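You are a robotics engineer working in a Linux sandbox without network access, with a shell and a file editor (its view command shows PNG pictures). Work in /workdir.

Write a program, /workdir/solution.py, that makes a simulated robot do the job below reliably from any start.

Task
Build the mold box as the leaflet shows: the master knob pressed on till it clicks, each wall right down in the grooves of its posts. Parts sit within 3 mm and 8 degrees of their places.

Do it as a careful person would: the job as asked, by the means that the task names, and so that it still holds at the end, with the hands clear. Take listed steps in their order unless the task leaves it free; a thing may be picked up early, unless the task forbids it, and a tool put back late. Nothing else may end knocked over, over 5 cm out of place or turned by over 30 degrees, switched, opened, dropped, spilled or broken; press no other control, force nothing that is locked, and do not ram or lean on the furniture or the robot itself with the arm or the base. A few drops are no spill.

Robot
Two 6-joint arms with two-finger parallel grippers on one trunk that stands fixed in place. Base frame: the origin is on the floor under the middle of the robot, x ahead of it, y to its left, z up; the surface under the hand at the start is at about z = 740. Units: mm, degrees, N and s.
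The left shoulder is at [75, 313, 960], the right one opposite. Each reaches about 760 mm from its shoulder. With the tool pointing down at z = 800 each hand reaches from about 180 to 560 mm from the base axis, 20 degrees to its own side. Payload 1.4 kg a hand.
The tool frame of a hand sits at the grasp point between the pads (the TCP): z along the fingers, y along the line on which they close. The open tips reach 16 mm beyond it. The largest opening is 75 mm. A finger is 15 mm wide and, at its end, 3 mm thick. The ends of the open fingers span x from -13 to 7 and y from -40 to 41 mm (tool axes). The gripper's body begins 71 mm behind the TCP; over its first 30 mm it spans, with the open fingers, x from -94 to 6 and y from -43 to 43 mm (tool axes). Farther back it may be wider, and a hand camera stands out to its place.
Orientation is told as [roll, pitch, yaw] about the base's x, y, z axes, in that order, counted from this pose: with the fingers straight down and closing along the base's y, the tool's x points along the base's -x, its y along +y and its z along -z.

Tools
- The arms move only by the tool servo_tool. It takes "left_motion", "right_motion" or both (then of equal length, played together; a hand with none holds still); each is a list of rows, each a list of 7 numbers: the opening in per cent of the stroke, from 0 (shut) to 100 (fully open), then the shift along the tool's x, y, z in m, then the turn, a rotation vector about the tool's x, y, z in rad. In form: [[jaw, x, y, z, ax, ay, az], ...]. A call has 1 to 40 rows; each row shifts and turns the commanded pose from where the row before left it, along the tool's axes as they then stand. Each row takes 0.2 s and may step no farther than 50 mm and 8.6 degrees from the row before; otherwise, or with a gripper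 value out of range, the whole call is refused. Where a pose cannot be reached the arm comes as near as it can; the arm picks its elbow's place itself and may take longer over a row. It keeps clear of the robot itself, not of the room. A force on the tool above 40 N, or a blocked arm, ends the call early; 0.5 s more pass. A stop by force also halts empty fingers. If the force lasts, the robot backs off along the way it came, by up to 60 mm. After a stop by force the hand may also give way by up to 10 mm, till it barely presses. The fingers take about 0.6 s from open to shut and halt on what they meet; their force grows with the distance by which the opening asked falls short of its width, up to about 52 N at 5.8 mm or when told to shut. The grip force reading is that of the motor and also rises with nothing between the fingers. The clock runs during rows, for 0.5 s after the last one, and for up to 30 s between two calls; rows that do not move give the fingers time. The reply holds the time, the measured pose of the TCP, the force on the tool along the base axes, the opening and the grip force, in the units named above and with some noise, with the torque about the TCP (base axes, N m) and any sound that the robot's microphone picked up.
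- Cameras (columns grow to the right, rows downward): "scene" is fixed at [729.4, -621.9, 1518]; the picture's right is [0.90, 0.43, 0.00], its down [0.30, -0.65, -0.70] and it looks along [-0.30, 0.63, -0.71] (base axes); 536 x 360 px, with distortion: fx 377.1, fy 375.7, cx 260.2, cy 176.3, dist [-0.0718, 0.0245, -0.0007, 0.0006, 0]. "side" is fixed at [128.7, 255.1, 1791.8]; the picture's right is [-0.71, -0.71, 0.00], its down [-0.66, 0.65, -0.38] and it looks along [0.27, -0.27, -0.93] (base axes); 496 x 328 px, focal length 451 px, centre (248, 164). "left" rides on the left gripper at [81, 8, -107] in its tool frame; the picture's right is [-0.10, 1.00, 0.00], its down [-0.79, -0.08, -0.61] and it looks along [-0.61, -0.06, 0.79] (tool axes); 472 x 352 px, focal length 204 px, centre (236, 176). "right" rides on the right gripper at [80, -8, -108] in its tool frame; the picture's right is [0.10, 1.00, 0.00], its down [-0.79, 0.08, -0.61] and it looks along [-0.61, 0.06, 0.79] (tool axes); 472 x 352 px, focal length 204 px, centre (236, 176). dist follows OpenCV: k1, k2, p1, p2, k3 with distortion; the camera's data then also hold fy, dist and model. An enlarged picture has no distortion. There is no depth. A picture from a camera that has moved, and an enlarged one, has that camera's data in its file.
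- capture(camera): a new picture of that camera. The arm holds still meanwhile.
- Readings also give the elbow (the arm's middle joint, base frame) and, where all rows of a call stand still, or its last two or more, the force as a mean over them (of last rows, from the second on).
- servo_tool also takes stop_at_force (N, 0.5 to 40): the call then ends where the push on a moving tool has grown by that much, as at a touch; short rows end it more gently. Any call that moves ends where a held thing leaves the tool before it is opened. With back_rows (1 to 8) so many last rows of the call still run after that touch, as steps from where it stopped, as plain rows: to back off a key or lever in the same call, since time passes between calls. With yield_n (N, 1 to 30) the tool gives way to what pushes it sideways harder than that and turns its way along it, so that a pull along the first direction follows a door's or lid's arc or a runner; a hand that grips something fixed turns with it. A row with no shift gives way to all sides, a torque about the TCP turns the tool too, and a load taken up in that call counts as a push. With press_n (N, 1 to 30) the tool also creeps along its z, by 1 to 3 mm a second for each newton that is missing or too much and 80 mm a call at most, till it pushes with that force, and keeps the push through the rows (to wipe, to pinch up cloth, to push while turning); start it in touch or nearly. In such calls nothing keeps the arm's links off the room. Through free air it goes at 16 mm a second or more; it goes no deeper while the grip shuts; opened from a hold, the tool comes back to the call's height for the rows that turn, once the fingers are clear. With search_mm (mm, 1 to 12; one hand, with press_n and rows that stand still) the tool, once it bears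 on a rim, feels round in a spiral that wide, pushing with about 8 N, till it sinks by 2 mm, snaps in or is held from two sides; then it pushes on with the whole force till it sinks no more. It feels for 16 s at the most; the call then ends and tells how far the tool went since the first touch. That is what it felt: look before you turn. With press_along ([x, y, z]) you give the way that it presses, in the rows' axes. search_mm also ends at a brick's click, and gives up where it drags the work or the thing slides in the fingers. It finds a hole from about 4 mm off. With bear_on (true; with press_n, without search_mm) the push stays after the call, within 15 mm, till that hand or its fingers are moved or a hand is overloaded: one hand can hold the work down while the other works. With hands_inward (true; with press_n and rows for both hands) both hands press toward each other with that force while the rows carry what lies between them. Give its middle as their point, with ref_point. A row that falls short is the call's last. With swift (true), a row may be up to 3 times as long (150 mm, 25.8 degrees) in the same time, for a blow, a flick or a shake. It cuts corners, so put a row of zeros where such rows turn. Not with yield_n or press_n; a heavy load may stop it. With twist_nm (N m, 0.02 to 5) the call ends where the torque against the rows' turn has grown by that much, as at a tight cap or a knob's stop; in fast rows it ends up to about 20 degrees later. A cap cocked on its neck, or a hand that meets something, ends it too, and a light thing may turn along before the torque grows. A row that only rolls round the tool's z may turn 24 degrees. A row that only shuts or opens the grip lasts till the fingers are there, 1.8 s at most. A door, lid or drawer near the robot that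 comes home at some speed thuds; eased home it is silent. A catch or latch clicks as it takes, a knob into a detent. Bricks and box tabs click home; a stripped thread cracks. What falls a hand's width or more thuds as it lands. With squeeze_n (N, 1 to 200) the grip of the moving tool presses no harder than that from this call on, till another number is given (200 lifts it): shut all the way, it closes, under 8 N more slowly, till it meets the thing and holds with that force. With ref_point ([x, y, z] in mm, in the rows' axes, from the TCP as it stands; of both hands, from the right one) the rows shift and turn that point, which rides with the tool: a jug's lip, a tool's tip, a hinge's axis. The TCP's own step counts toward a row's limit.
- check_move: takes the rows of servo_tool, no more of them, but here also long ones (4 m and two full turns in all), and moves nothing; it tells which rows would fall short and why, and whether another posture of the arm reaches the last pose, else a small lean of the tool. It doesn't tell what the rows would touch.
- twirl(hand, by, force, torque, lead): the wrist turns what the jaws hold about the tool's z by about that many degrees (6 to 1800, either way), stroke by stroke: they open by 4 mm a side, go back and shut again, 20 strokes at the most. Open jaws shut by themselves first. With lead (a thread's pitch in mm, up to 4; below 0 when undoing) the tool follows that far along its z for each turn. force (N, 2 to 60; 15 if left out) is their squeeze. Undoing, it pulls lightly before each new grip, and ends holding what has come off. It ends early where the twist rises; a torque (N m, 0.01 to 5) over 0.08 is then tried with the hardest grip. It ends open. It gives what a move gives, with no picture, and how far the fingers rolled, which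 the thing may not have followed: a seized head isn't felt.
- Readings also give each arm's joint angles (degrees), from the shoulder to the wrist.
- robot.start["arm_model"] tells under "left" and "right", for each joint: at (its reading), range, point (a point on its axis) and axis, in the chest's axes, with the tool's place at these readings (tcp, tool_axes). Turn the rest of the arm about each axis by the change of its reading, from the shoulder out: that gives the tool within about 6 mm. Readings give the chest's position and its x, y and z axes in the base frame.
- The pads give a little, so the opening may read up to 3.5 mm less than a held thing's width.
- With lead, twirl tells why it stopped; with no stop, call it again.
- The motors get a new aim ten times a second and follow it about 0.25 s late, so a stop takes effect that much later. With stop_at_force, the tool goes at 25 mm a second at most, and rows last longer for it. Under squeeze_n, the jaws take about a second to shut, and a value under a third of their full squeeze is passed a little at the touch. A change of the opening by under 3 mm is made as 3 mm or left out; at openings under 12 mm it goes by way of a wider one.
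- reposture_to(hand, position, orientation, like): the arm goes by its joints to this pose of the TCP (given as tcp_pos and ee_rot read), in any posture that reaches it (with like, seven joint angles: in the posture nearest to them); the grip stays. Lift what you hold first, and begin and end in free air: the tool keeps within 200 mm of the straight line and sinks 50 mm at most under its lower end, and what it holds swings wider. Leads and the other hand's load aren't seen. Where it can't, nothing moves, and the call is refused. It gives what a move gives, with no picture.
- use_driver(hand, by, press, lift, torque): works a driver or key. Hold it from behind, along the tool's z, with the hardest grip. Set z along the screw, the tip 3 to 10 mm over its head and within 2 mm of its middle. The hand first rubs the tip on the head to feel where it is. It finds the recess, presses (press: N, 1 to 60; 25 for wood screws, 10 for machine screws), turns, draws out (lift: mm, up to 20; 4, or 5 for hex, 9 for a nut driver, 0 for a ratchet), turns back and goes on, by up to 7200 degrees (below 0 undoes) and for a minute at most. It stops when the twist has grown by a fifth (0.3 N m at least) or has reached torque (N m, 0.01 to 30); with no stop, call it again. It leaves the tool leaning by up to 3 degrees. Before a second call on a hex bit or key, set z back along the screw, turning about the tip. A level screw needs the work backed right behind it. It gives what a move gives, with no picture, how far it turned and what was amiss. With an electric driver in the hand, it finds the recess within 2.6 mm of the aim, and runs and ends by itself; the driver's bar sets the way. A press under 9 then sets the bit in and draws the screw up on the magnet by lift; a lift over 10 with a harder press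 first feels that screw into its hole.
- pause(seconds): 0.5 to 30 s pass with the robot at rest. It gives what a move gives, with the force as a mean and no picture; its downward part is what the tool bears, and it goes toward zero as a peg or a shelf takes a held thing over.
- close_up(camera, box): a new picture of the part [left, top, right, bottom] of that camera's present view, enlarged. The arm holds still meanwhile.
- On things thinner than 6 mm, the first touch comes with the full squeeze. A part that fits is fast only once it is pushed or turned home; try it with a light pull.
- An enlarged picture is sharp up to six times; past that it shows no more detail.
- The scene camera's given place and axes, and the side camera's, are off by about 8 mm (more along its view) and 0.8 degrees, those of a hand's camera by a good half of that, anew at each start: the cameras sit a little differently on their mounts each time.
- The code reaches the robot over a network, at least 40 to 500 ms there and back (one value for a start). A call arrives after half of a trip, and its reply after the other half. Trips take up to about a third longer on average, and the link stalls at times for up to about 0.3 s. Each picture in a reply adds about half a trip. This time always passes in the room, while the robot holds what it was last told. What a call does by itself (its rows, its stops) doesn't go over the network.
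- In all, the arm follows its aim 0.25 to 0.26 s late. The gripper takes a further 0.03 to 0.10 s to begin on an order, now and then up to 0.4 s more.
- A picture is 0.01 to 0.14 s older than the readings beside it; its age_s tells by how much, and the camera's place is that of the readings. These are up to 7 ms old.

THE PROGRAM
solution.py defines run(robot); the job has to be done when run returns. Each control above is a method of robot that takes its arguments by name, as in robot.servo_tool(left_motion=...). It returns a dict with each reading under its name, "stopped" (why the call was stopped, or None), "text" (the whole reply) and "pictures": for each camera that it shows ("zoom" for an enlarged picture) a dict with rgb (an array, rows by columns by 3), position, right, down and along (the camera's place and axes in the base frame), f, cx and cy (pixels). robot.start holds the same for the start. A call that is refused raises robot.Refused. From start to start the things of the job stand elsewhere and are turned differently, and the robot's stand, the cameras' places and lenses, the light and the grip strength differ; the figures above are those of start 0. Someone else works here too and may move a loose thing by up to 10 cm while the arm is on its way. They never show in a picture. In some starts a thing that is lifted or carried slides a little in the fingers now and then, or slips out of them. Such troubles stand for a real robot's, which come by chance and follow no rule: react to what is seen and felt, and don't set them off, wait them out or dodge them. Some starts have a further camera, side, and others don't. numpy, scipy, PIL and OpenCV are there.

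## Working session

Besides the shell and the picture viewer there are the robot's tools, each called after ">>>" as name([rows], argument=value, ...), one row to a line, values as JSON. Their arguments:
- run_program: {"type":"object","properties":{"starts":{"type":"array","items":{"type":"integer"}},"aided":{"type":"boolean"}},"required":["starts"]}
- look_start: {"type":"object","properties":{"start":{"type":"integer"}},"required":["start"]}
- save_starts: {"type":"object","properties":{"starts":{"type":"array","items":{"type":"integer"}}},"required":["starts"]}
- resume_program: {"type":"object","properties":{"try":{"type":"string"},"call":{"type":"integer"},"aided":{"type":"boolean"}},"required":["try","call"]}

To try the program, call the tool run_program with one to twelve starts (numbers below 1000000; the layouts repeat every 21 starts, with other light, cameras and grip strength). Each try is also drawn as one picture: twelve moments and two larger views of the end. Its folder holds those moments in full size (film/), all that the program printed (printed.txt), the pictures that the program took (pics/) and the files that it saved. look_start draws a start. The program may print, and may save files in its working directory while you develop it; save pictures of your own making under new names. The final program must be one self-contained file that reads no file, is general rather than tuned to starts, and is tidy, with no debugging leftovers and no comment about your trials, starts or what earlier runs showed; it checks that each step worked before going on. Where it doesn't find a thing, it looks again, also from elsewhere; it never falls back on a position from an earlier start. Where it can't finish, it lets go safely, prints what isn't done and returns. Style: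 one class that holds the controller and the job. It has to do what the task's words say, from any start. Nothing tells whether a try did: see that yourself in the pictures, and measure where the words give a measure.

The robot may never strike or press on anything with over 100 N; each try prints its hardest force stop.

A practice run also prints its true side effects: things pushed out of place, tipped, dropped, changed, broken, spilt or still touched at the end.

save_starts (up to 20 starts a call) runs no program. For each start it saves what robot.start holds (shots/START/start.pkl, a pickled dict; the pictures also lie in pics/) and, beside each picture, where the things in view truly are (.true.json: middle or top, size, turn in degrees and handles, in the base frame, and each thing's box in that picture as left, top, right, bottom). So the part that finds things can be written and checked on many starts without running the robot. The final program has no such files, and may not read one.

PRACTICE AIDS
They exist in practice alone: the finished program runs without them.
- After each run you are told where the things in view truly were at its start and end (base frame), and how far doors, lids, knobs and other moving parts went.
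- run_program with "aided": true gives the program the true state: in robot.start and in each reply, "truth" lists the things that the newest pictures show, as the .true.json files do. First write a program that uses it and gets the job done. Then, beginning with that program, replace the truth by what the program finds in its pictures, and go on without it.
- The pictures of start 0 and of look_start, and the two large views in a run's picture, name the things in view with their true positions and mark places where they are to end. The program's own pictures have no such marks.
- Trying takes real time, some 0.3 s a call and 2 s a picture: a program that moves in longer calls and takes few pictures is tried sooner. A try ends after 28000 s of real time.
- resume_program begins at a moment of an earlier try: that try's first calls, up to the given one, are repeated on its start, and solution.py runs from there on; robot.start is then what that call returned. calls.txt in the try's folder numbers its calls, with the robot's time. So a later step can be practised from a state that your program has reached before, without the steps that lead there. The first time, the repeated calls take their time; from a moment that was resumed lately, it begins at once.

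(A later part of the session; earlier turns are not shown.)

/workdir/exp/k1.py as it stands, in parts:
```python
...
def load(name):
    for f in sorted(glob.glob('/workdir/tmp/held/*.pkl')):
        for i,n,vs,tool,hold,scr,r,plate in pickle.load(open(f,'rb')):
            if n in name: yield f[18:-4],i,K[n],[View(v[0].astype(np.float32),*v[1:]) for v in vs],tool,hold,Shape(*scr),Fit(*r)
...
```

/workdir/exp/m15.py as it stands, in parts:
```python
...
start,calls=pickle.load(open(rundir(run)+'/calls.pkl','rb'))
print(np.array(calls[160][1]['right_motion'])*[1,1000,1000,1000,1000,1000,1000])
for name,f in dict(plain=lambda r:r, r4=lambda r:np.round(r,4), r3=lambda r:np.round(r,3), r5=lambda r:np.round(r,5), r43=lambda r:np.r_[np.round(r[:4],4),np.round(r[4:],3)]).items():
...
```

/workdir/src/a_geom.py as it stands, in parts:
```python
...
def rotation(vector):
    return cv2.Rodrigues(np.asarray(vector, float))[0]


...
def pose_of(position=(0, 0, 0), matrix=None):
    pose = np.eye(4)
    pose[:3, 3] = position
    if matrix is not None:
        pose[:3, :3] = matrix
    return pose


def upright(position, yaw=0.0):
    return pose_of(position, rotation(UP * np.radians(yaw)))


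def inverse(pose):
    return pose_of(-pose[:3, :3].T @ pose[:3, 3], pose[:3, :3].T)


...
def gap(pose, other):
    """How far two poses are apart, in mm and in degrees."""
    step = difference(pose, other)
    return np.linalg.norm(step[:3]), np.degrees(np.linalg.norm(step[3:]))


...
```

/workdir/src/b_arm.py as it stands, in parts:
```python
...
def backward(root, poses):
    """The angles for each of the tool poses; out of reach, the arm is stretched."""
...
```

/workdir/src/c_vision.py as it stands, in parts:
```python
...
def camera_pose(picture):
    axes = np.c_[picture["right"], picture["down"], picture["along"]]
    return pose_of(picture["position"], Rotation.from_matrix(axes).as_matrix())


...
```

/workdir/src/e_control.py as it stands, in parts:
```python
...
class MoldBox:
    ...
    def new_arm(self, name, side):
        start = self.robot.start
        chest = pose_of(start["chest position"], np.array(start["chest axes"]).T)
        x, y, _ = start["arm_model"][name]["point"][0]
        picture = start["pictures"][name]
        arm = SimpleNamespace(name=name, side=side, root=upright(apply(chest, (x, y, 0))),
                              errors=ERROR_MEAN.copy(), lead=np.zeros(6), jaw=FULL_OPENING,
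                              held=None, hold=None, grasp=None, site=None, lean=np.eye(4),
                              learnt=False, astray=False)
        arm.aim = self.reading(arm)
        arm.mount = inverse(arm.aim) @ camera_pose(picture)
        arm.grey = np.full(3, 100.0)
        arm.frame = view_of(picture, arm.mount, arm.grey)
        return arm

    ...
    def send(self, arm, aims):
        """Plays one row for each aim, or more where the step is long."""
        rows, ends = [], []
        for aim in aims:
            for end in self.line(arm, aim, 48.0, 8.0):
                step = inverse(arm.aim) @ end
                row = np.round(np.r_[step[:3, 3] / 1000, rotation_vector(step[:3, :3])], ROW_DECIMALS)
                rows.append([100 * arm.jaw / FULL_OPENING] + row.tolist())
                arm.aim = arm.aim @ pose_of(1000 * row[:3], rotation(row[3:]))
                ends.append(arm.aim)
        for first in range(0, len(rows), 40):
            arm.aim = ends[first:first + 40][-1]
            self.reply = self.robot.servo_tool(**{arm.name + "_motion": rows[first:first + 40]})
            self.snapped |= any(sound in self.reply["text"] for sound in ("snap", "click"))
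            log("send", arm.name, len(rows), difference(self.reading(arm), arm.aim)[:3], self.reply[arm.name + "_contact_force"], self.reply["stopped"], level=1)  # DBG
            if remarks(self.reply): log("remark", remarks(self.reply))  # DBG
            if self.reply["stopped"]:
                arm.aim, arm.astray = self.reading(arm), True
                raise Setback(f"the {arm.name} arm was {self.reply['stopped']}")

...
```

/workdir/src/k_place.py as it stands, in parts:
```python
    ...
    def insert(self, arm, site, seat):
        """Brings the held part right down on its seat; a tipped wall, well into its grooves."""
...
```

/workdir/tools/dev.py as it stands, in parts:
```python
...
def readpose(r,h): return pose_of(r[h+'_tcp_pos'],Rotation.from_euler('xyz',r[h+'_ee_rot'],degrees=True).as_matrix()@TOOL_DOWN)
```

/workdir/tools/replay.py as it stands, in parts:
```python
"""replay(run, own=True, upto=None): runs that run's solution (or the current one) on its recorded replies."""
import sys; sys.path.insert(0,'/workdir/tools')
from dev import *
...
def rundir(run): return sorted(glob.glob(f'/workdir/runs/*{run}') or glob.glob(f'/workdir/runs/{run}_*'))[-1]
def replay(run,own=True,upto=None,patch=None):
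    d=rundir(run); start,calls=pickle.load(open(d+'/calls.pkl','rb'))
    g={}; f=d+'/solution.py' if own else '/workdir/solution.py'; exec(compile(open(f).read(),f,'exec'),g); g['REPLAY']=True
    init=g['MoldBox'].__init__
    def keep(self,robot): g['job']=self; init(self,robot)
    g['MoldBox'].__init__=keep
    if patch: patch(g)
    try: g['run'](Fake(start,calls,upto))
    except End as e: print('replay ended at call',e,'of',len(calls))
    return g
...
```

```bash
cd /workdir && python3 - <<'E'
import sys; sys.path.insert(0,'/workdir/tools')
from replay import *
g=replay('028_start58',upto=3); job=g['job']; arm=job.arms[0]
start,calls=pickle.load(open(rundir('028_start58')+'/calls.pkl','rb'))
aim=readpose(start,'right')
for i,(n,kw,r) in enumerate(calls[:75]):
    if n=='servo_tool' and 'right_motion' in kw:
        A=[]
        for row in kw['right_motion']: aim=aim@pose_of(1000*np.array(row[1:4]),rotation(row[4:])); A.append(np.degrees(backward(arm.root,aim))[1:4])
        if i>44: print(i,'aim',aim[:3,3],np.degrees(backward(arm.root,aim)),'read',readpose(r,'right')[:3,3],np.degrees(backward(arm.root,readpose(r,'right')))[1:4],r['time']); 
        if i in(46,50): print(np.array(A[-8:]).T)
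    elif n!='servo_tool' and kw['camera']=='right' and i>44:
        p=list(r['pictures'].values())[0]; R=camera_pose(p)@inverse(arm.frame.pose)
        print(i,n,R[:3,3],np.degrees(backward(arm.root,R))[1:4],p.get('age_s'),[k for k in r if k not in('pictures','text')])
E
```

```text
replay ended at call 3 of 85
46 aim [652.91 -39.01 808.29] [ 25.77  75.41 -60.09 -55.1  -10.82 -11.36] read [661.7 -35.4 832.7] [ 74.19 -61.67 -55.33] 83.3
[[ 63.11  66.06  68.92  71.92  74.88  75.13  75.41  75.41]
 [-54.88 -58.2  -61.33 -64.73 -68.07 -64.04 -60.09 -60.09]
 [-41.05 -42.43 -43.9  -45.23 -46.6  -50.88 -55.1  -55.1 ]]
47 capture [661.1  -35.57 831.18] [ 74.24 -61.54 -55.31] 0.041 ['stopped', 'taken']
48 close_up [661.1  -35.58 831.14] [ 74.29 -61.63 -55.25] 0.05 ['stopped', '2.76 times; it has an f, cx and cy of its own']
49 aim [654.24 -38.34 878.3 ] [ 25.77  72.04 -68.   -46.39 -10.83 -11.36] read [658.6 -36.8 886.7] [ 71.79 -68.59 -47.14] 86.0
50 aim [665.5  -35.39 807.02] [ 25.85  73.01 -52.34 -65.48 -11.7  -10.54] read [669.5 -33.7 823.6] [ 70.48 -49.78 -67.82] 89.2
[[ 72.11  71.77  71.56  72.28  73.01  73.01]
 [-68.16 -63.24 -58.58 -55.46 -52.34 -52.34]
 [-46.29 -52.11 -57.82 -61.64 -65.48 -65.48]]
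51 capture [669.91 -33.62 823.  ] [ 70.75 -50.2  -67.64] 0.027 ['stopped', 'taken']
52 aim [669.54 -33.45 881.17] [ 25.85  68.9  -59.46 -57.03 -11.7  -10.54] read [668.1 -35.  861.7] [ 71.11 -60.41 -56.58] 91.4
53 aim [ 258.25 -446.43  977.77] [-32.39   4.41  10.72 -13.15   1.41  29.37] read [ 259.3 -447.7  976.9] [  4.44  10.83 -13.65] 97.9
58 aim [653.68 -38.95 808.26] [ 25.68  75.82 -60.9  -54.76 -10.49 -11.01] read [655.6 -36.  815.5] [ 74.09 -58.4  -56.93] 114.4
59 capture [660.03 -33.67 828.51] [ 73.22 -58.76 -57.37] 0.026 ['stopped', 'taken']
60 close_up [657.26 -34.82 822.21] [ 73.63 -58.65 -56.92] 0.039 ['stopped', '1.73 times; it has an f, cx and cy of its own']
61 aim [653.26 -39.18 872.07] [ 25.68  72.57 -68.01 -46.26 -10.49 -11.01] read [656.3 -36.9 873.8] [ 75.4  -73.77 -44.02] 117.0
62 aim [ 258.28 -446.43  977.79] [-32.38   4.42  10.71 -13.14   1.41  29.37] read [ 254.5 -442.   970.7] [  4.7   12.34 -13.5 ] 123.3
67 aim [653.43 -38.8  808.27] [ 25.73  75.75 -60.76 -54.81 -10.64 -11.18] read [660.4 -33.  832.6] [ 74.69 -62.81 -54.46] 140.1
68 capture [660.54 -32.8  832.57] [ 75.15 -63.77 -53.89] 0.031 ['stopped', 'taken']
69 close_up [658.87 -33.62 829.38] [ 74.95 -62.89 -54.09] 0.047 ['stopped', '2.75 times; it has an f, cx and cy of its own']
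70 aim [653.37 -38.85 878.12] [ 25.73  71.93 -67.89 -46.16 -10.64 -11.17] read [656.8 -37.9 887.4] [ 70.35 -66.03 -48.02] 142.9
71 aim [668.41 -34.35 807.29] [ 25.78  74.64 -55.65 -63.85 -11.48 -10.34] read [671.4 -31.3 822.2] [ 72.45 -53.61 -65.64] 146.0
72 capture [671.96 -30.97 824.29] [ 72.46 -54.03 -65.37] 0.031 ['stopped', 'taken']
73 close_up [666.81 -33.53 811.45] [ 73.33 -53.91 -64.46] 0.03 ['stopped', '3.94 times; it has an f, cx and cy of its own']
74 aim [671.88 -32.65 879.78] [ 25.78  72.08 -65.68 -53.68 -11.48 -10.35] read [665.8 -33.4 863.6] [ 72.44 -63.95 -53.6 ] 148.8
```

```bash
cd /workdir && cat > exp/m19.py <<'E'
import sys; sys.path.insert(0,'/workdir/tools')
from replay import *
rows=[]
for d in sorted(glob.glob('/workdir/runs/02[678]_*')):
    start,calls=pickle.load(open(d+'/calls.pkl','rb'))
    mount={h:inverse(readpose(start,h))@camera_pose(start['pictures'][h]) for h in('left','right')}
    root={'left':upright((60,300,960)),'right':upright((60,-300,960))}
    last=start; moved=None
    for i,(n,kw,r) in enumerate(calls):
        if isinstance(r,str): continue
        if n in('capture','close_up'):
            h=kw['camera']; R=camera_pose(list(r['pictures'].values())[0])@inverse(mount[h]); R0=readpose(last,h)
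            if moved==h: rows.append((d[14:],i,h,gap(R,R0)[0],np.degrees(backward(root[h],R0))))
        else: last=r; moved='left' if 'left_motion' in kw else 'right'
print(len(rows))
for r in rows:
    if r[3]>1.5: print(r[0],r[1],r[2][0],round(r[3],1),r[4].round(0))
E_=np.array([r[4][2] for r in rows]); G=np.array([r[3] for r in rows])
for a in range(-72,-20,6): m=(E_>=a)&(E_<a+6); print(a,m.sum(),np.percentile(G[m],[50,90,100]) if m.any() else '')
E
python3 exp/m19.py
```

```text
3638
026_start0 40 l 1.5 [-30.  17.  23. -76.   2.   1.]
026_start0 42 l 1.8 [-19.  31. -10. -39. -18. -47.]
026_start0 69 l 1.7 [ -9. -15.  49. -74. -24. -28.]
026_start0 98 l 1.6 [-48.  58. -36. -46. -19. -37.]
026_start0 101 l 2.5 [-48.  63. -34. -53. -19. -37.]
026_start0 107 r 1.6 [ 17.  59. -50. -25.  42.  66.]
026_start0 138 l 2.1 [ -1.  28.  -4. -40. -43. -68.]
026_start0 171 l 2.0 [-35.  58. -33. -38. -16. -54.]
026_start0 176 l 2.1 [-35.  58. -30. -41. -16. -54.]
026_start0 180 l 1.9 [-35.  59. -30. -42. -16. -54.]
026_start0 185 l 2.0 [-35.  56. -36. -34. -16. -53.]
026_start0 188 l 1.9 [-41.  59. -40. -40. -15. -36.]
026_start0 191 l 2.0 [-42.  63. -35. -49. -15. -36.]
026_start0 201 l 2.1 [-22.  44.  -8. -47. -23. -67.]
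026_start0 206 l 2.1 [-22.  46.  -8. -48. -23. -67.]
026_start0 210 l 2.2 [-22.  46.  -7. -51. -23. -66.]
026_start0 215 l 2.4 [-23.  42. -11. -42. -23. -66.]
026_start0 218 l 2.0 [  7.  12.  38. -59. -39. -77.]
026_start0 221 l 1.9 [  7.  20.  43. -71. -39. -77.]
026_start0 231 l 1.8 [-20.  65. -53. -27. -36. -66.]
026_start0 236 l 2.2 [-20.  65. -51. -29. -35. -66.]
026_start0 245 l 2.3 [-20.  66. -44. -38. -35. -66.]
026_start0 249 l 2.4 [-20.  62. -37. -44. -35. -65.]
026_start0 254 l 2.4 [-20.  60. -44. -34. -35. -65.]
026_start0 257 l 1.5 [  1.  29.   9. -45. -19. -73.]
026_start0 260 l 1.9 [  1.  34.  15. -55. -19. -73.]
026_start0 270 l 2.2 [-30.  48. -25. -34. -17. -60.]
026_start0 275 l 2.0 [-29.  49. -23. -36. -17. -59.]
026_start0 282 l 2.4 [-30.  51. -17. -46. -17. -59.]
026_start0 287 l 2.3 [-30.  48. -23. -36. -16. -59.]
026_start0 290 l 1.7 [ -1.  22.  22. -51. -19. -71.]
026_start0 293 l 1.7 [ -2.  28.  28. -63. -18. -70.]
026_start0 326 l 1.8 [  4.  38.  -4. -41. -24. -76.]
026_start0 330 l 1.8 [  5.  42.   4. -53. -24. -76.]
026_start0 335 r 1.6 [  6.  43. -30. -19.  44.  81.]
026_start1 36 l 1.6 [-20.  31. -10. -39. -18. -47.]
026_start1 91 l 1.6 [-48.  64. -48. -31. -27. -63.]
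026_start1 94 l 2.2 [-48.  70. -49. -35. -26. -64.]
026_start1 98 l 2.0 [-48.  65. -50. -29. -26. -64.]
026_start1 128 l 2.2 [-34.  69. -48. -47.  16.  29.]
026_start1 187 r 1.5 [ 20.  39.  -5. -44.   8.  50.]
026_start1 280 l 2.8 [-53.  63. -42. -58.  21.  24.]
026_start1 370 l 2.4 [-53.  62. -41. -59.  21.  24.]
026_start1 532 l 1.7 [  0.  32. -14. -18. -44. -92.]
026_start1 565 l 1.6 [   6.   35.  -11.  -18.  -43. -100.]
026_start1 639 l 1.8 [-20.  64. -51. -27. -32. -69.]
026_start1 643 l 2.2 [-19.  64. -52. -26. -32. -69.]
026_start1 648 l 1.6 [-19.  64. -48. -30. -32. -69.]
026_start1 659 l 1.8 [-19.  65. -41. -38. -33. -69.]
026_start1 664 l 1.9 [-19.  62. -48. -29. -33. -69.]
026_start1 667 l 1.5 [ -7.  29.   9. -44. -13. -73.]
026_start1 670 l 1.9 [ -7.  36.  14. -54. -13. -73.]
026_start1 680 l 1.7 [-30.  49. -25. -32. -12. -62.]
026_start1 694 l 1.9 [-29.  49. -25. -32. -12. -61.]
026_start1 702 l 1.9 [-29.  49. -26. -32. -13. -62.]
026_start1 716 l 1.9 [-29.  49. -25. -33. -12. -62.]
026_start1 724 l 1.6 [-29.  49. -26. -31. -13. -62.]
026_start1 738 l 1.9 [-29.  49. -24. -33. -12. -62.]
026_start1 742 l 1.6 [-29.  47. -27. -29. -12. -62.]
026_start1 746 l 1.6 [-29.  49. -25. -32. -12. -62.]
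026_start1 756 l 2.9 [-29.  48. -24. -32. -12. -62.]
026_start1 767 l 2.0 [-30.  48. -25. -32. -13. -62.]
026_start1 780 l 1.7 [-29.  48. -23. -35. -12. -62.]
026_start1 784 l 3.5 [-29.  48. -28. -30. -11. -62.]
026_start1 788 l 2.1 [-30.  48. -24. -33. -13. -62.]
026_start1 792 l 1.9 [-29.  48. -24. -33. -13. -61.]
026_start1 803 l 2.4 [-29.  49. -24. -34. -12. -62.]
026_start1 811 l 2.2 [-29.  48. -25. -32. -13. -62.]
026_start1 825 l 1.8 [-29.  48. -24. -33. -12. -62.]
026_start1 829 l 1.9 [-29.  48. -28. -28. -12. -61.]
026_start1 833 l 2.0 [-29.  48. -25. -32. -13. -62.]
026_start1 847 l 1.8 [-29.  48. -24. -33. -13. -62.]
026_start1 858 l 1.7 [-29.  48. -25. -32. -13. -62.]
026_start1 862 l 1.8 [-29.  48. -24. -33. -13. -62.]
026_start1 875 l 1.8 [-29.  48. -23. -36. -12. -62.]
026_start1 879 l 2.3 [-29.  47. -26. -32. -12. -62.]
026_start1 883 l 1.8 [-29.  48. -25. -32. -13. -62.]
026_start1 899 l 1.5 [-29.  47. -26. -31. -12. -62.]
026_start1 903 l 2.0 [-29.  48. -25. -32. -13. -62.]
026_start1 917 l 1.6 [-29.  48. -23. -35. -13. -62.]
026_start1 921 l 1.8 [-29.  47. -27. -30. -12. -61.]
026_start1 925 l 2.0 [-29.  48. -25. -32. -13. -62.]
026_start1 936 l 2.2 [-29.  49. -23. -36. -12. -62.]
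026_start2 38 l 2.4 [-23.  38. -22. -32. -20. -45.]
026_start2 66 l 1.5 [ -6.   2.  31. -62. -36. -43.]
026_start2 128 l 2.1 [ -7.  28.  -5. -42. -42. -59.]
026_start2 190 l 2.0 [  9.  15.  12. -32. -46. -80.]
026_start2 210 l 2.2 [  8.  24.  31. -80. -46. -52.]
026_start2 213 l 2.3 [  7.  32.  34. -92. -45. -52.]
026_start2 224 l 2.3 [-22.  67. -51. -40. -47. -56.]
026_start2 229 l 2.4 [-22.  68. -50. -41. -47. -56.]
026_start2 237 l 3.0 [-22.  70. -44. -50. -47. -56.]
026_start2 242 l 2.7 [-22.  67. -49. -41. -47. -56.]
026_start2 245 l 1.6 [-11.  15.  33. -60. -16. -44.]
026_start2 248 l 1.6 [-11.  23.  37. -72. -16. -43.]
026_start2 259 l 2.6 [-32.  57. -39. -28. -18. -54.]
026_start2 263 l 2.3 [-32.  56. -38. -28. -18. -54.]
026_start2 268 l 2.4 [-32.  57. -36. -30. -18. -54.]
026_start2 275 l 2.4 [-32.  59. -30. -39. -18. -54.]
026_start2 280 l 3.1 [-32.  56. -37. -29. -18. -54.]
026_start2 286 l 2.1 [ -7.  29.  26. -67. -17. -47.]
026_start2 324 l 2.0 [  6.  38.  14. -68. -32. -57.]
026_start3 22 r 1.7 [ 24.  18. -21. -12.  -2.  -9.]
026_start3 23 r 1.6 [ 24.  18. -21. -12.  -2.  -9.]
026_start3 120 r 1.7 [  6.  37.   3. -30.  36. 100.]
026_start3 124 r 1.5 [  7.  42.   8. -41.  36.  99.]
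026_start3 191 r 2.6 [ -1.  71. -57. -49.  29.  31.]
026_start3 273 r 2.0 [ 18.  67. -43. -40.  43.  65.]
026_start3 278 r 2.1 [ 18.  64. -48. -32.  43.  66.]
026_start3 352 l 1.8 [-35.  58. -40. -39.  14.  32.]
027_start10 42 l 1.6 [-18.  30. -11. -36. -18. -49.]
027_start10 82 r 2.2 [ 38.  67. -54. -39.  -1. -11.]
027_start10 96 l 1.8 [  0.  27.  -5. -36. -42. -71.]
027_start10 120 l 1.9 [-53.  61. -27. -66.  16.  22.]
027_start10 130 l 1.6 [-16.  63. -40. -34. -33. -71.]
027_start10 135 l 1.5 [-16.  64. -41. -34. -33. -72.]
027_start10 139 l 1.9 [-16.  65. -40. -36. -33. -72.]
027_start10 144 l 2.0 [-16.  63. -47. -26. -33. -71.]
027_start10 210 l 1.8 [ -7.  30.  13. -64.  35.  54.]
027_start10 213 l 1.9 [ -6.  38.  15. -74.  35.  53.]
027_start10 224 l 1.7 [-20.  66. -53. -28. -37. -66.]
027_start10 228 l 1.8 [-20.  66. -52. -29. -37. -66.]
027_start10 237 l 1.9 [-20.  67. -45. -38. -37. -66.]
027_start10 242 l 1.8 [-20.  66. -55. -27. -37. -66.]
027_start10 245 l 1.7 [ 11.  30.   9. -47.   7.  41.]
027_start10 258 l 2.1 [-33.  56. -38. -24.  -8. -58.]
027_start10 262 l 2.0 [-33.  56. -37. -24.  -7. -57.]
027_start10 270 l 2.1 [-33.  57. -36. -26.  -8. -58.]
027_start10 277 l 2.1 [-33.  59. -30. -34.  -7. -57.]
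027_start10 282 l 2.3 [-33.  56. -36. -25.  -7. -57.]
027_start10 285 l 1.9 [ -3.  48. -20. -38.  17.  55.]
027_start10 288 l 1.8 [ -3.  52. -15. -47.  17.  55.]
027_start10 293 r 1.5 [ 12.  41. -34. -19.  45.  68.]
027_start10 325 l 1.7 [  2.  35.  16. -67.  20.  48.]
027_start10 330 r 2.2 [  1.  18.   1. -35.  44.  63.]
027_start11 37 l 1.7 [-39.  24.  10. -70.   1.   2.]
027_start11 39 l 2.4 [-28.  43. -33. -28. -18. -46.]
027_start11 58 l 2.3 [-15.  24.  10. -61. -37. -50.]
027_start11 128 l 2.8 [ -4.  55. -44. -16. -44. -83.]
027_start11 159 l 2.5 [  2.  11.  17. -40. -43. -71.]
027_start11 190 l 2.8 [-19.  34.  -8. -44. -41. -63.]
027_start11 247 l 1.6 [-21.  41.  -8. -38.  26.  81.]
027_start11 252 l 1.8 [-21.  47.  -5. -46.  25.  81.]
027_start11 263 l 2.7 [-38.  63. -50. -29. -20. -49.]
027_start11 267 l 2.8 [-38.  62. -50. -29. -20. -49.]
027_start11 272 l 2.6 [-38.  62. -47. -31. -19. -49.]
027_start11 281 l 2.3 [-38.  64. -40. -40. -19. -49.]
027_start11 286 l 3.0 [-38.  61. -47. -31. -19. -49.]
027_start11 293 l 1.6 [-22.  56. -23. -37.  26.  81.]
027_start11 338 l 2.6 [-17.  43. -29. -30. -42. -65.]
027_start12 201 l 1.5 [-49.  35.   6. -65. -17. -29.]
027_start12 204 l 1.6 [-50.  41.   9. -75. -17. -29.]
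027_start12 557 l 1.7 [-37.  35. -31.  -7.  -0.   5.]
027_start14 115 r 7.1 [ 18.  58. -48. -27.  41.  65.]
027_start14 133 l 1.5 [-22.  60. -42. -37.   9.  22.]
027_start14 158 r 2.2 [ 24.  66. -40. -51.  39.  56.]
027_start14 163 r 1.7 [ 24.  63. -45. -43.  39.  56.]
027_start14 181 l 1.7 [-22.  50. -18. -36. -21. -65.]
027_start14 186 l 2.0 [-23.  52. -18. -37. -19. -65.]
027_start14 190 l 1.8 [-23.  52. -16. -40. -19. -65.]
027_start14 195 l 1.7 [-23.  49. -22. -30. -19. -65.]
027_start14 198 r 1.8 [  1.  59. -40. -33. -19. -61.]
027_start14 226 r 1.5 [ 36.  52. -30. -38.  15.  50.]
027_start14 248 l 1.7 [-16.  67. -52. -29. -49. -65.]
027_start14 252 l 1.9 [-16.  67. -50. -31. -49. -65.]
027_start14 260 l 1.7 [-16.  69. -44. -40. -49. -64.]
027_start14 268 l 1.7 [ -9.  38.  -3. -33. -21. -79.]
027_start14 272 l 2.0 [ -9.  42.   3. -43. -21. -79.]
027_start14 282 l 2.3 [-28.  53. -33. -26. -19. -59.]
027_start14 286 l 1.7 [-28.  53. -32. -28. -19. -59.]
027_start14 294 l 2.8 [-28.  56. -27. -36. -19. -58.]
027_start14 299 l 2.0 [-28.  53. -32. -27. -18. -58.]
027_start14 302 l 2.1 [ -8.  47. -18. -28. -20. -80.]
027_start14 306 l 1.8 [ -8.  51. -13. -37. -21. -80.]
027_start14 335 l 1.7 [ -6.  28.  14. -42. -31. -82.]
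027_start14 339 l 1.6 [ -6.  35.  19. -52. -31. -82.]
027_start15 40 l 1.7 [-17.  29.  -8. -39. -20. -46.]
027_start15 94 l 2.1 [ 10.  23.   4. -33. -46. -81.]
027_start15 159 l 1.7 [-43.  65. -38. -57. -12. -17.]
027_start15 169 l 2.1 [-17.  62. -41. -33. -30. -69.]
027_start15 184 l 2.2 [-17.  63. -49. -25. -30. -68.]
027_start15 222 l 1.6 [  2.  28.  -5. -37. -45. -69.]
027_start15 334 l 1.6 [ -6.  32.  -5. -34. -46. -80.]
027_start16 35 l 2.1 [-14.  26.  -4. -38. -19. -47.]
027_start16 76 r 4.0 [ 24.  74. -62. -55. -10. -11.]
027_start16 99 l 1.7 [-39.  35. -31.  -8.  -0.   3.]
027_start16 181 r 5.6 [ 23.  73. -57. -59.   2.   1.]
027_start16 182 r 8.5 [ 23.  73. -57. -59.   2.   1.]
027_start16 276 l 1.5 [-26.   3.   2. -44.   5.   7.]
027_start16 277 l 1.5 [-26.   3.   2. -44.   5.   7.]
027_start16 278 l 1.6 [-26.   3.   2. -44.   5.   7.]
027_start16 319 l 2.3 [-26.  27.  18. -59. -27. -58.]
027_start16 322 l 2.6 [-26.  33.  23. -70. -27. -58.]
027_start16 460 l 2.6 [-47.  35.   4. -57. -18. -42.]
027_start16 463 l 1.7 [-48.  42.   5. -65. -18. -42.]
027_start16 473 l 2.3 [-14.  64. -44. -26. -24. -74.]
027_start16 478 l 2.4 [-14.  64. -42. -28. -23. -74.]
027_start16 482 l 2.1 [-14.  64. -41. -30. -24. -74.]
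027_start16 487 l 2.6 [-14.  63. -49. -20. -23. -73.]
027_start16 568 r 3.8 [ 35.  70. -60. -22.  25.  50.]
027_start4 39 l 2.1 [-24.  37. -19. -37. -19. -46.]
027_start4 99 l 2.0 [  1.  43. -28. -15. -46. -92.]
027_start4 171 l 2.0 [ -7.  27.  -3. -47. -42. -59.]
027_start4 226 l 2.1 [  0.  56. -46. -13. -46. -89.]
027_start4 257 l 1.6 [-35. -16.  48. -79.  -8.  -7.]
027_start4 325 l 2.2 [-23.  65. -50. -38. -42. -58.]
027_start4 329 l 2.8 [-23.  64. -49. -39. -42. -58.]
027_start4 333 l 2.1 [-23.  65. -50. -38. -42. -59.]
027_start4 338 l 2.1 [-23.  64. -48. -40. -42. -58.]
027_start4 348 l 2.0 [-23.  67. -43. -48. -42. -58.]
027_start4 353 l 2.1 [-23.  64. -49. -40. -42. -58.]
027_start4 356 l 2.2 [ -9.  49. -24. -26. -16. -91.]
027_start4 359 l 1.9 [-10.  52. -18. -36. -16. -91.]
027_start4 369 l 2.0 [-36.  59. -46. -24. -13. -53.]
027_start4 373 l 2.0 [-36.  58. -43. -27. -13. -53.]
027_start4 382 l 1.9 [-36.  60. -37. -35. -13. -53.]
027_start4 387 l 2.1 [-35.  59. -45. -25. -13. -53.]
027_start4 390 l 2.2 [ -4.  40.  -7. -31. -30. -98.]
027_start4 393 l 2.2 [ -4.  46.  -3. -41. -31. -98.]
027_start4 424 l 1.7 [-40.  65. -41. -50.  18.  37.]
027_start4 432 l 3.1 [-10.  64. -50. -16.  14.  89.]
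027_start5 40 l 2.1 [-24.  40. -25. -33. -20. -47.]
027_start5 59 l 2.3 [ -7.  42. -20. -30. -46. -80.]
027_start6 37 l 1.5 [-13.  25.  -1. -43. -21. -48.]
027_start6 64 r 1.9 [ 23.  17. -18. -17.  -1.  -9.]
027_start6 65 r 1.7 [ 23.  17. -18. -17.  -1.  -9.]
027_start6 93 l 2.1 [-19.  53. -18. -47. -28. -68.]
027_start6 98 l 1.9 [-19.  54. -17. -49. -28. -68.]
027_start6 107 l 2.7 [-19.  49. -21. -41. -28. -68.]
027_start6 145 l 2.4 [  0.  56. -43. -14. -47. -90.]
027_start6 233 l 2.6 [-46.  33.   6. -47. -21. -73.]
027_start6 236 l 2.8 [-47.  39.   9. -56. -21. -73.]
027_start6 264 l 2.0 [-16.  51. -27. -46.   5.  17.]
027_start6 293 l 1.8 [-49.  67. -46. -68.   5.   7.]
027_start6 307 l 2.3 [ -8.  40.   5. -56. -46. -78.]
027_start6 312 l 2.7 [ -8.  41.   6. -57. -46. -78.]
027_start6 316 l 2.3 [ -8.  42.   6. -59. -46. -78.]
027_start6 321 l 2.3 [ -8.  37.   3. -49. -47. -78.]
027_start7 38 l 2.1 [-13.  25.  -4. -40. -21. -50.]
027_start7 40 l 1.5 [-23.   3.   2. -46.   3.   4.]
027_start7 41 l 1.5 [-23.   3.   2. -46.   3.   4.]
027_start7 42 l 1.5 [-23.   3.   2. -46.   3.   4.]
027_start7 61 l 1.7 [-37.  35. -31. -10.  -2.   0.]
027_start7 62 l 1.9 [-37.  35. -31. -10.  -2.   0.]
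027_start7 79 l 2.2 [  3.   9.  28. -64. -41. -56.]
027_start7 103 l 1.9 [-42.  61. -43. -45.  -7. -12.]
027_start7 106 l 1.8 [-42.  66. -42. -51.  -7. -12.]
027_start7 134 l 2.0 [-32.  65. -47. -53. -13. -18.]
027_start7 138 l 2.1 [-32.  69. -44. -61. -13. -18.]
027_start7 144 r 1.6 [ 17.  57. -54. -20.  42.  68.]
027_start7 163 l 2.4 [-18.  40.  -4. -72.   9.  13.]
027_start7 166 l 2.0 [-56.  58. -37. -52. -13. -21.]
027_start7 169 l 2.5 [-56.  64. -36. -58. -13. -21.]
027_start7 210 l 2.9 [  1.  33.  -7. -27. -47. -92.]
027_start7 231 l 1.8 [  9.  42.  -9. -47. -30. -67.]
027_start7 235 l 1.8 [  9.  47.  -5. -56. -30. -66.]
027_start7 247 l 2.6 [-17.  62. -48. -25. -32. -73.]
027_start7 251 l 2.7 [-17.  62. -46. -28. -32. -73.]
027_start7 258 l 2.8 [-17.  63. -38. -37. -31. -73.]
027_start7 263 l 2.3 [-17.  61. -46. -27. -31. -72.]
027_start7 266 l 2.1 [ -4.  34.   3. -44. -11. -57.]
027_start7 270 l 1.8 [ -4.  39.   8. -54. -10. -56.]
027_start7 280 l 2.4 [-27.  47. -21. -31. -12. -65.]
027_start7 286 l 2.5 [-27.  48. -20. -34. -11. -65.]
027_start7 293 l 2.5 [-27.  51. -16. -41. -11. -65.]
027_start7 298 l 2.5 [-26.  47. -21. -32. -11. -65.]
027_start7 301 l 2.3 [  6.  61. -45. -24. -16. -66.]
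027_start7 305 l 2.2 [  6.  63. -38. -34. -16. -66.]
027_start7 334 l 2.0 [  1.  39.  -5. -43. -15. -60.]
027_start7 337 l 2.0 [  1.  44.  -1. -52. -15. -61.]
027_start7 342 r 1.5 [  5.  40. -33. -14.  44.  84.]
027_start8 127 r 1.5 [ 40.  72. -51. -53.  11.  17.]
027_start8 301 l 1.7 [-29.  54. -22. -40. -18. -59.]
027_start8 310 l 1.7 [-29.  51. -27. -33. -18. -58.]
027_start8 390 r 1.6 [ 38.  34. -29. -11.   1.  -3.]
027_start9 85 l 1.6 [-21.  78. -50. -75. -22. -18.]
027_start9 176 l 1.6 [  1.  52. -36. -16. -47. -89.]
027_start9 295 r 1.5 [ 24.  65. -39. -51.  40.  56.]
027_start9 325 l 1.6 [-33.  57. -38. -30. -19. -54.]
028_start47 27 l 2.1 [-24.  37. -19. -35. -20. -48.]
028_start47 56 l 2.0 [ -6.  41. -17. -31. -46. -81.]
028_start47 80 r 2.7 [ 39.  45.  -5. -78. -25. -29.]
028_start47 131 l 2.1 [  0.  54. -41. -14. -46. -90.]
028_start47 153 l 1.6 [-43.  48. -20. -48.   3.  10.]
028_start47 167 l 1.6 [-28.  51. -19. -42. -20. -61.]
028_start47 172 l 1.8 [-29.  52. -19. -43. -19. -61.]
028_start47 176 l 1.9 [-29.  53. -18. -45. -19. -60.]
028_start47 181 l 1.7 [-29.  49. -24. -36. -19. -60.]
028_start47 194 l 2.4 [-13.  54. -40. -12. -46. -93.]
028_start47 221 l 1.6 [-25.  28.  34. -63.  44.  86.]
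028_start47 231 l 2.3 [-23.  68. -53. -36. -43. -60.]
028_start47 235 l 2.4 [-23.  68. -51. -38. -43. -60.]
028_start47 244 l 2.0 [-23.  69. -45. -46. -43. -60.]
028_start47 249 l 2.0 [-23.  66. -50. -38. -42. -60.]
028_start47 267 l 1.9 [-34.  58. -41. -28. -18. -55.]
028_start47 271 l 2.4 [-34.  57. -40. -28. -18. -56.]
028_start47 276 l 1.6 [-34.  58. -38. -31. -18. -55.]
028_start47 284 l 1.9 [-34.  60. -32. -40. -18. -55.]
028_start47 289 l 2.1 [-34.  56. -37. -31. -18. -55.]
028_start47 330 l 1.8 [-28.  61. -48. -28.   6.  27.]
028_start47 333 l 1.5 [-21.  26.  19. -49.  33.  81.]
028_start47 334 l 1.5 [-21.  26.  19. -49.  33.  81.]
028_start47 368 l 1.9 [-40.  68. -47. -45.  18.  36.]
028_start48 25 l 1.7 [-12.  26.  -3. -41. -21. -49.]
028_start48 51 l 1.5 [-38.  64. -46. -46.  -4.  -4.]
028_start48 52 l 1.5 [-38.  64. -46. -46.  -4.  -4.]
028_start48 67 l 1.9 [-20.  53. -19. -46. -25. -67.]
028_start48 75 l 2.0 [-20.  55. -19. -47. -25. -67.]
028_start48 89 l 2.0 [-20.  52. -25. -37. -25. -66.]
028_start48 103 l 8.2 [  1.  61. -52.  -9. -47. -91.]
028_start48 141 l 2.2 [-45.  33.   6. -47. -21. -73.]
028_start48 142 l 2.2 [-45.  33.   6. -47. -21. -73.]
028_start48 145 l 2.2 [-47.  38.  11. -58. -21. -70.]
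028_start48 211 l 1.8 [-49.  68. -37. -77.   6.   8.]
028_start48 221 l 1.9 [ -8.  40.   5. -56. -46. -78.]
028_start48 226 l 2.0 [ -8.  41.   6. -57. -46. -78.]
028_start48 230 l 2.2 [ -8.  42.   7. -60. -46. -77.]
028_start48 235 l 1.8 [ -8.  37.   3. -50. -46. -77.]
028_start48 238 l 1.9 [ 15.  46. -16. -31. -32. -92.]
028_start48 239 l 1.9 [ 15.  46. -16. -31. -32. -92.]
028_start48 243 l 1.7 [ 15.  50. -11. -40. -32. -91.]
028_start48 253 l 1.8 [-17.  61. -46. -27. -31. -70.]
028_start48 257 l 1.8 [-17.  61. -44. -29. -31. -70.]
028_start48 266 l 2.1 [-17.  63. -36. -38. -31. -70.]
028_start48 271 l 2.4 [-16.  60. -43. -29. -31. -69.]
028_start48 274 l 1.9 [  9.  27.  15. -45. -17. -84.]
028_start48 275 l 1.9 [  9.  27.  15. -45. -17. -84.]
028_start48 279 l 1.6 [  8.  32.  20. -55. -17. -84.]
028_start48 289 l 1.9 [-25.  44. -16. -36. -16. -63.]
028_start48 294 l 1.9 [-25.  45. -15. -38. -16. -63.]
028_start48 301 l 2.1 [-25.  48. -10. -47. -15. -63.]
028_start48 306 l 2.1 [-25.  44. -14. -38. -15. -63.]
028_start48 309 l 1.9 [ 11.  35.   1. -39. -21. -87.]
028_start48 310 l 1.9 [ 11.  35.   1. -39. -21. -87.]
028_start48 313 l 1.6 [ 11.  40.   7. -49. -22. -86.]
028_start48 327 l 1.6 [-29.  53. -31. -42.   8.  29.]
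028_start48 347 l 1.9 [ 12.  56. -36. -23. -21. -87.]
028_start48 348 l 1.8 [ 12.  56. -36. -23. -21. -87.]
028_start48 351 l 1.6 [ 12.  59. -29. -33. -22. -87.]
028_start48 404 l 1.6 [-12.  30. -12. -33. -22. -54.]
028_start48 405 l 1.6 [-12.  30. -12. -33. -22. -54.]
028_start48 406 l 1.6 [-12.  30. -12. -33. -22. -54.]
028_start48 407 l 1.6 [-12.  30. -12. -33. -22. -54.]
028_start50 94 l 1.9 [ -0.  57. -47. -10. -45. -88.]
028_start50 111 r 1.5 [ 39.  63. -44. -54. -23. -31.]
028_start50 162 l 2.0 [-29.  52. -22. -39. -18. -59.]
028_start50 167 l 1.9 [-29.  53. -21. -41. -18. -59.]
028_start50 171 l 1.9 [-29.  54. -20. -43. -18. -59.]
028_start50 176 l 2.3 [-29.  50. -26. -34. -18. -59.]
028_start50 211 l 1.6 [ -1.  22.  25. -57.  33.  71.]
028_start50 212 l 1.7 [ -1.  22.  25. -57.  33.  71.]
028_start50 226 l 3.2 [-14.  63. -49. -22. -35. -73.]
028_start50 230 l 1.8 [-13.  63. -47. -24. -35. -74.]
028_start50 238 l 2.1 [-13.  64. -40. -33. -35. -73.]
028_start50 243 l 2.0 [-13.  63. -48. -23. -34. -73.]
028_start50 250 l 1.6 [  9.  52. -14. -39.   4.  65.]
028_start50 261 l 1.9 [-28.  51. -27. -25.  -5. -62.]
028_start50 265 l 2.3 [-27.  51. -28. -24.  -5. -62.]
028_start50 270 l 2.0 [-27.  52. -27. -26.  -5. -62.]
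028_start50 277 l 2.3 [-28.  55. -22. -34.  -5. -62.]
028_start50 282 l 1.8 [-27.  52. -28. -25.  -5. -62.]
028_start50 285 l 1.5 [  3.  53. -30. -30.  18.  70.]
028_start50 289 l 1.6 [  3.  56. -23. -39.  18.  70.]
028_start50 354 l 1.9 [-29.  56. -36. -37.   9.  28.]
028_start54 26 l 2.1 [-19.  31. -11. -36. -19. -44.]
028_start54 73 l 1.8 [-16.  -1.  43. -83. -19. -19.]
028_start54 101 l 1.6 [-51.  41.  -7. -50. -11. -30.]
028_start54 102 l 1.7 [-51.  41.  -7. -50. -11. -30.]
028_start54 105 l 2.4 [-52.  46.  -4. -59. -10. -29.]
028_start54 146 l 2.5 [  0.  27.  -4. -37. -43. -66.]
028_start54 166 r 1.7 [ 34.  63. -49. -41. -17. -30.]
028_start54 231 r 2.6 [ 40.  65. -52. -38.  26.  46.]
028_start54 235 l 2.1 [  2.  34.   8. -59. -36. -60.]
028_start54 236 l 2.1 [  2.  34.   8. -59. -36. -60.]
028_start54 239 l 2.1 [  2.  40.  11. -69. -37. -59.]
028_start54 249 l 2.5 [-19.  65. -51. -28. -38. -64.]
028_start54 253 l 2.4 [-19.  66. -52. -28. -38. -63.]
028_start54 257 l 2.6 [-19.  66. -51. -30. -38. -63.]
028_start54 266 l 2.8 [-19.  67. -42. -40. -38. -63.]
028_start54 271 l 3.1 [-19.  64. -48. -31. -38. -63.]
028_start54 274 l 1.8 [-13.  27.  14. -50. -12. -49.]
028_start54 275 l 1.7 [-13.  27.  14. -50. -12. -49.]
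028_start54 280 l 1.9 [-13.  34.  18. -60. -12. -49.]
028_start54 290 l 2.4 [-31.  53. -31. -28. -13. -57.]
028_start54 294 l 2.5 [-30.  53. -31. -29. -13. -56.]
028_start54 298 l 2.3 [-30.  53. -30. -30. -13. -56.]
028_start54 306 l 2.2 [-30.  56. -25. -38. -13. -56.]
028_start54 311 l 2.5 [-30.  53. -30. -30. -13. -56.]
028_start54 314 l 1.9 [ -8.  33.   6. -49. -17. -53.]
028_start54 315 l 1.9 [ -8.  33.   6. -49. -17. -53.]
028_start54 318 l 1.6 [ -8.  38.  11. -59. -17. -54.]
028_start54 349 l 1.7 [ -1.  47. -19. -40. -22. -60.]
028_start54 350 l 1.7 [ -1.  47. -19. -40. -22. -60.]
028_start54 353 l 2.0 [ -1.  51. -13. -48. -23. -60.]
028_start54 367 l 3.3 [-35.  60. -44. -37.  14.  35.]
028_start54 416 l 2.8 [ -28.   55.  -37.  -18.   -0. -105.]
028_start54 424 l 3.0 [ -28.   53.  -38.  -15.    0. -105.]
028_start55 93 l 2.0 [-12.  59. -49. -19. -44. -75.]
028_start55 96 r 3.2 [ 30.  59. -32. -52. -15. -26.]
028_start55 195 l 1.8 [-19.  35. -15. -37. -42. -65.]
028_start55 256 l 2.1 [-12.  64. -49. -21. -35. -78.]
028_start55 257 l 2.0 [-12.  64. -49. -21. -35. -78.]
028_start55 260 l 2.1 [-12.  66. -42. -31. -35. -78.]
028_start55 270 l 2.0 [-37.  61. -44. -40. -28. -49.]
028_start55 274 l 2.2 [-37.  61. -42. -41. -28. -49.]
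028_start55 282 l 1.9 [-37.  64. -38. -48. -28. -48.]
028_start55 287 l 3.1 [-37.  60. -42. -40. -28. -48.]
028_start55 290 l 2.2 [-15.  51. -23. -36. -34. -74.]
028_start55 291 l 2.1 [-15.  51. -23. -36. -34. -74.]
028_start55 294 l 2.2 [-15.  55. -19. -45. -34. -74.]
028_start55 320 l 2.1 [-40.  63. -34. -55.  20.  35.]
028_start55 328 l 2.8 [ -8.  69. -54. -31. -54. -79.]
028_start55 329 l 2.2 [ -8.  69. -54. -31. -54. -79.]
028_start55 333 l 2.0 [ -8.  72. -48. -40. -54. -79.]
028_start57 67 l 1.8 [ -1.  26.   6. -49. -44. -66.]
028_start57 106 l 1.9 [ -5.  58. -50. -14. -46. -80.]
028_start57 142 l 1.7 [-17.  64. -44. -31. -30. -69.]
028_start57 147 l 1.7 [-17.  64. -41. -34. -30. -68.]
028_start57 151 l 2.2 [-17.  64. -40. -35. -30. -68.]
028_start57 156 l 1.8 [-17.  61. -46. -26. -30. -68.]
028_start57 182 r 1.6 [ 38.  65. -38. -53.  31.  46.]
028_start57 202 l 1.8 [ -7.  33.  -9. -33. -46. -78.]
028_start57 222 l 1.6 [  1.  44. -12. -37. -37. -81.]
028_start57 223 l 2.0 [  1.  44. -12. -37. -37. -81.]
028_start57 226 l 2.0 [  1.  48.  -7. -47. -36. -81.]
028_start57 236 l 1.8 [-18.  63. -51. -26. -35. -66.]
028_start57 240 l 1.7 [-18.  63. -48. -30. -35. -65.]
028_start57 248 l 1.9 [-18.  64. -39. -40. -35. -65.]
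028_start57 253 l 2.0 [-18.  62. -47. -30. -35. -65.]
028_start57 260 l 1.6 [-16.  37.  13. -52.  -6. -65.]
028_start57 270 l 1.8 [-33.  56. -38. -22.  -5. -55.]
028_start57 274 l 1.7 [-32.  56. -36. -24.  -6. -55.]
028_start57 281 l 1.8 [-32.  59. -31. -32.  -6. -55.]
028_start57 286 l 1.7 [-32.  56. -38. -23.  -6. -55.]
028_start57 289 l 1.9 [ -6.  57. -38. -26. -21. -74.]
028_start57 290 l 1.9 [ -6.  57. -38. -26. -21. -74.]
028_start57 293 l 1.7 [ -6.  61. -32. -34. -21. -75.]
028_start57 298 r 1.9 [ 11.  41. -33. -19.  44.  73.]
028_start57 327 l 1.9 [ -7.  35.   2. -44. -26. -73.]
028_start57 328 l 1.8 [ -7.  35.   2. -44. -26. -73.]
028_start57 331 l 1.9 [ -7.  40.   7. -54. -26. -73.]
028_start57 345 l 1.8 [-35.  58. -40. -40.  12.  35.]
028_start57 377 l 2.3 [ -28.   53.  -34.  -20.   -2. -104.]
028_start57 385 l 2.6 [ -28.   52.  -35.  -18.   -1. -105.]
028_start57 386 l 2.7 [ -28.   52.  -35.  -18.   -1. -105.]
028_start58 47 r 1.6 [ 26.  74. -62. -55. -11. -11.]
028_start58 48 r 1.7 [ 26.  74. -62. -55. -11. -11.]
028_start58 59 r 13.9 [ 26.  74. -58. -57. -10. -11.]
028_start58 60 r 7.0 [ 26.  74. -58. -57. -10. -11.]
028_start58 69 r 3.6 [ 26.  75. -63. -54. -10. -11.]
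028_start58 72 r 2.2 [ 26.  72. -54. -66. -11. -11.]
028_start58 73 r 11.9 [ 26.  72. -54. -66. -11. -11.]
028_start58 81 r 9.1 [ 26.  73. -57. -58. -10. -11.]
028_start60 166 l 2.1 [  1.  46. -34. -11. -44. -91.]
028_start60 200 l 1.7 [  6.  48. -31. -12. -44. -98.]
028_start60 225 l 1.5 [   4.   58.  -17.  -30.  -54. -104.]
028_start60 249 l 1.9 [ -4.  26.  15. -43. -25. -90.]
028_start60 250 l 1.9 [ -4.  26.  15. -43. -25. -90.]
028_start60 253 l 1.7 [ -4.  32.  20. -54. -24. -90.]
028_start60 263 l 2.0 [-24.  56. -38. -31. -23. -63.]
028_start60 267 l 1.6 [-24.  57. -35. -34. -22. -63.]
028_start60 274 l 1.8 [-24.  58. -29. -43. -22. -62.]
028_start60 279 l 2.4 [-24.  55. -35. -33. -22. -62.]
028_start60 282 l 1.8 [ -8.  55. -35. -24. -20. -85.]
028_start60 283 l 1.8 [ -8.  55. -35. -24. -20. -85.]
028_start60 288 l 2.1 [ -8.  58. -28. -33. -19. -85.]
028_start60 323 l 2.0 [ -2.  35.   3. -39. -34. -92.]
028_start60 324 l 1.8 [ -2.  35.   3. -39. -34. -92.]
028_start60 327 l 1.6 [ -2.  41.   7. -48. -35. -92.]
028_start60 354 l 1.7 [-34.  63. -35. -60.  19.  31.]
028_start60 359 l 1.6 [-34.  60. -40. -52.  20.  31.]
028_start61 11 r 2.9 [ 43.  32.  -1. -71.   3.   4.]
028_start61 56 l 1.5 [ -2.  36. -14. -27.   0. -32.]
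028_start61 80 l 1.5 [-38.  64. -45. -48.   8.  16.]
028_start61 81 l 1.6 [-38.  64. -45. -48.   8.  16.]
028_start61 84 l 3.0 [-25.  17. -21. -20.   4.   8.]
028_start61 85 l 3.3 [-25.  17. -21. -20.   4.   8.]
028_start61 87 l 1.6 [-44.  64. -46. -37.  -4. -18.]
028_start61 88 l 1.6 [-44.  64. -46. -37.  -4. -18.]
028_start61 91 l 1.7 [-44.  66. -40. -45.  -4. -18.]
028_start61 102 l 2.1 [-25.  56. -25. -42. -13. -65.]
028_start61 107 l 2.1 [-25.  57. -23. -44. -13. -65.]
028_start61 119 l 2.4 [-25.  53. -28. -36. -12. -65.]
028_start61 132 r 3.5 [ 24.  55. -44. -39.  43.  60.]
028_start61 166 l 1.6 [  7.  26.  -5. -34. -44. -81.]
028_start61 186 r 2.7 [ 15.  71. -54. -67.   1.   1.]
028_start61 187 r 2.0 [ 15.  71. -54. -67.   1.   1.]
028_start61 188 r 2.0 [ 15.  71. -54. -67.   1.   1.]
028_start61 212 r 1.6 [ 32.  50.  -6. -79.  40.  50.]
028_start61 281 r 1.6 [ 38.  52. -16. -88.  47.  35.]
028_start61 300 l 2.3 [-20.  64. -55. -22. -19. -70.]
028_start61 304 l 2.2 [-20.  65. -57. -20. -19. -70.]
028_start61 308 l 2.9 [-20.  66. -57. -21. -19. -70.]
028_start61 319 l 1.8 [-20.  63. -41. -34. -19. -70.]
028_start61 324 l 1.7 [-20.  61. -49. -25. -19. -70.]
028_start61 331 l 1.6 [  2.  32.  20. -66.  12.  52.]
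028_start61 341 l 2.2 [-26.  40. -12. -40. -14. -65.]
028_start61 346 l 1.8 [-25.  41. -11. -42. -13. -65.]
028_start61 353 l 1.9 [-26.  44.  -6. -51. -13. -64.]
028_start61 361 l 1.5 [  6.  18.  28. -64.  15.  48.]
028_start61 362 l 1.6 [  6.  18.  28. -64.  15.  48.]
028_start61 427 l 2.1 [-31.  53. -28. -46.  10.  28.]
028_start61 434 l 1.6 [-31.  55. -23. -54.  11.  28.]
-72 4 [0.68 0.86 0.87]
-66 18 [0.78 3.68 4.03]
-60 30 [ 1.01  7.16 13.94]
-54 141 [ 0.98  2.56 11.9 ]
-48 242 [0.87 2.06 3.49]
-42 313 [0.84 1.92 3.11]
-36 324 [0.69 1.68 3.2 ]
-30 169 [0.92 2.02 3.51]
-24 841 [0.56 1.14 3.26]
```

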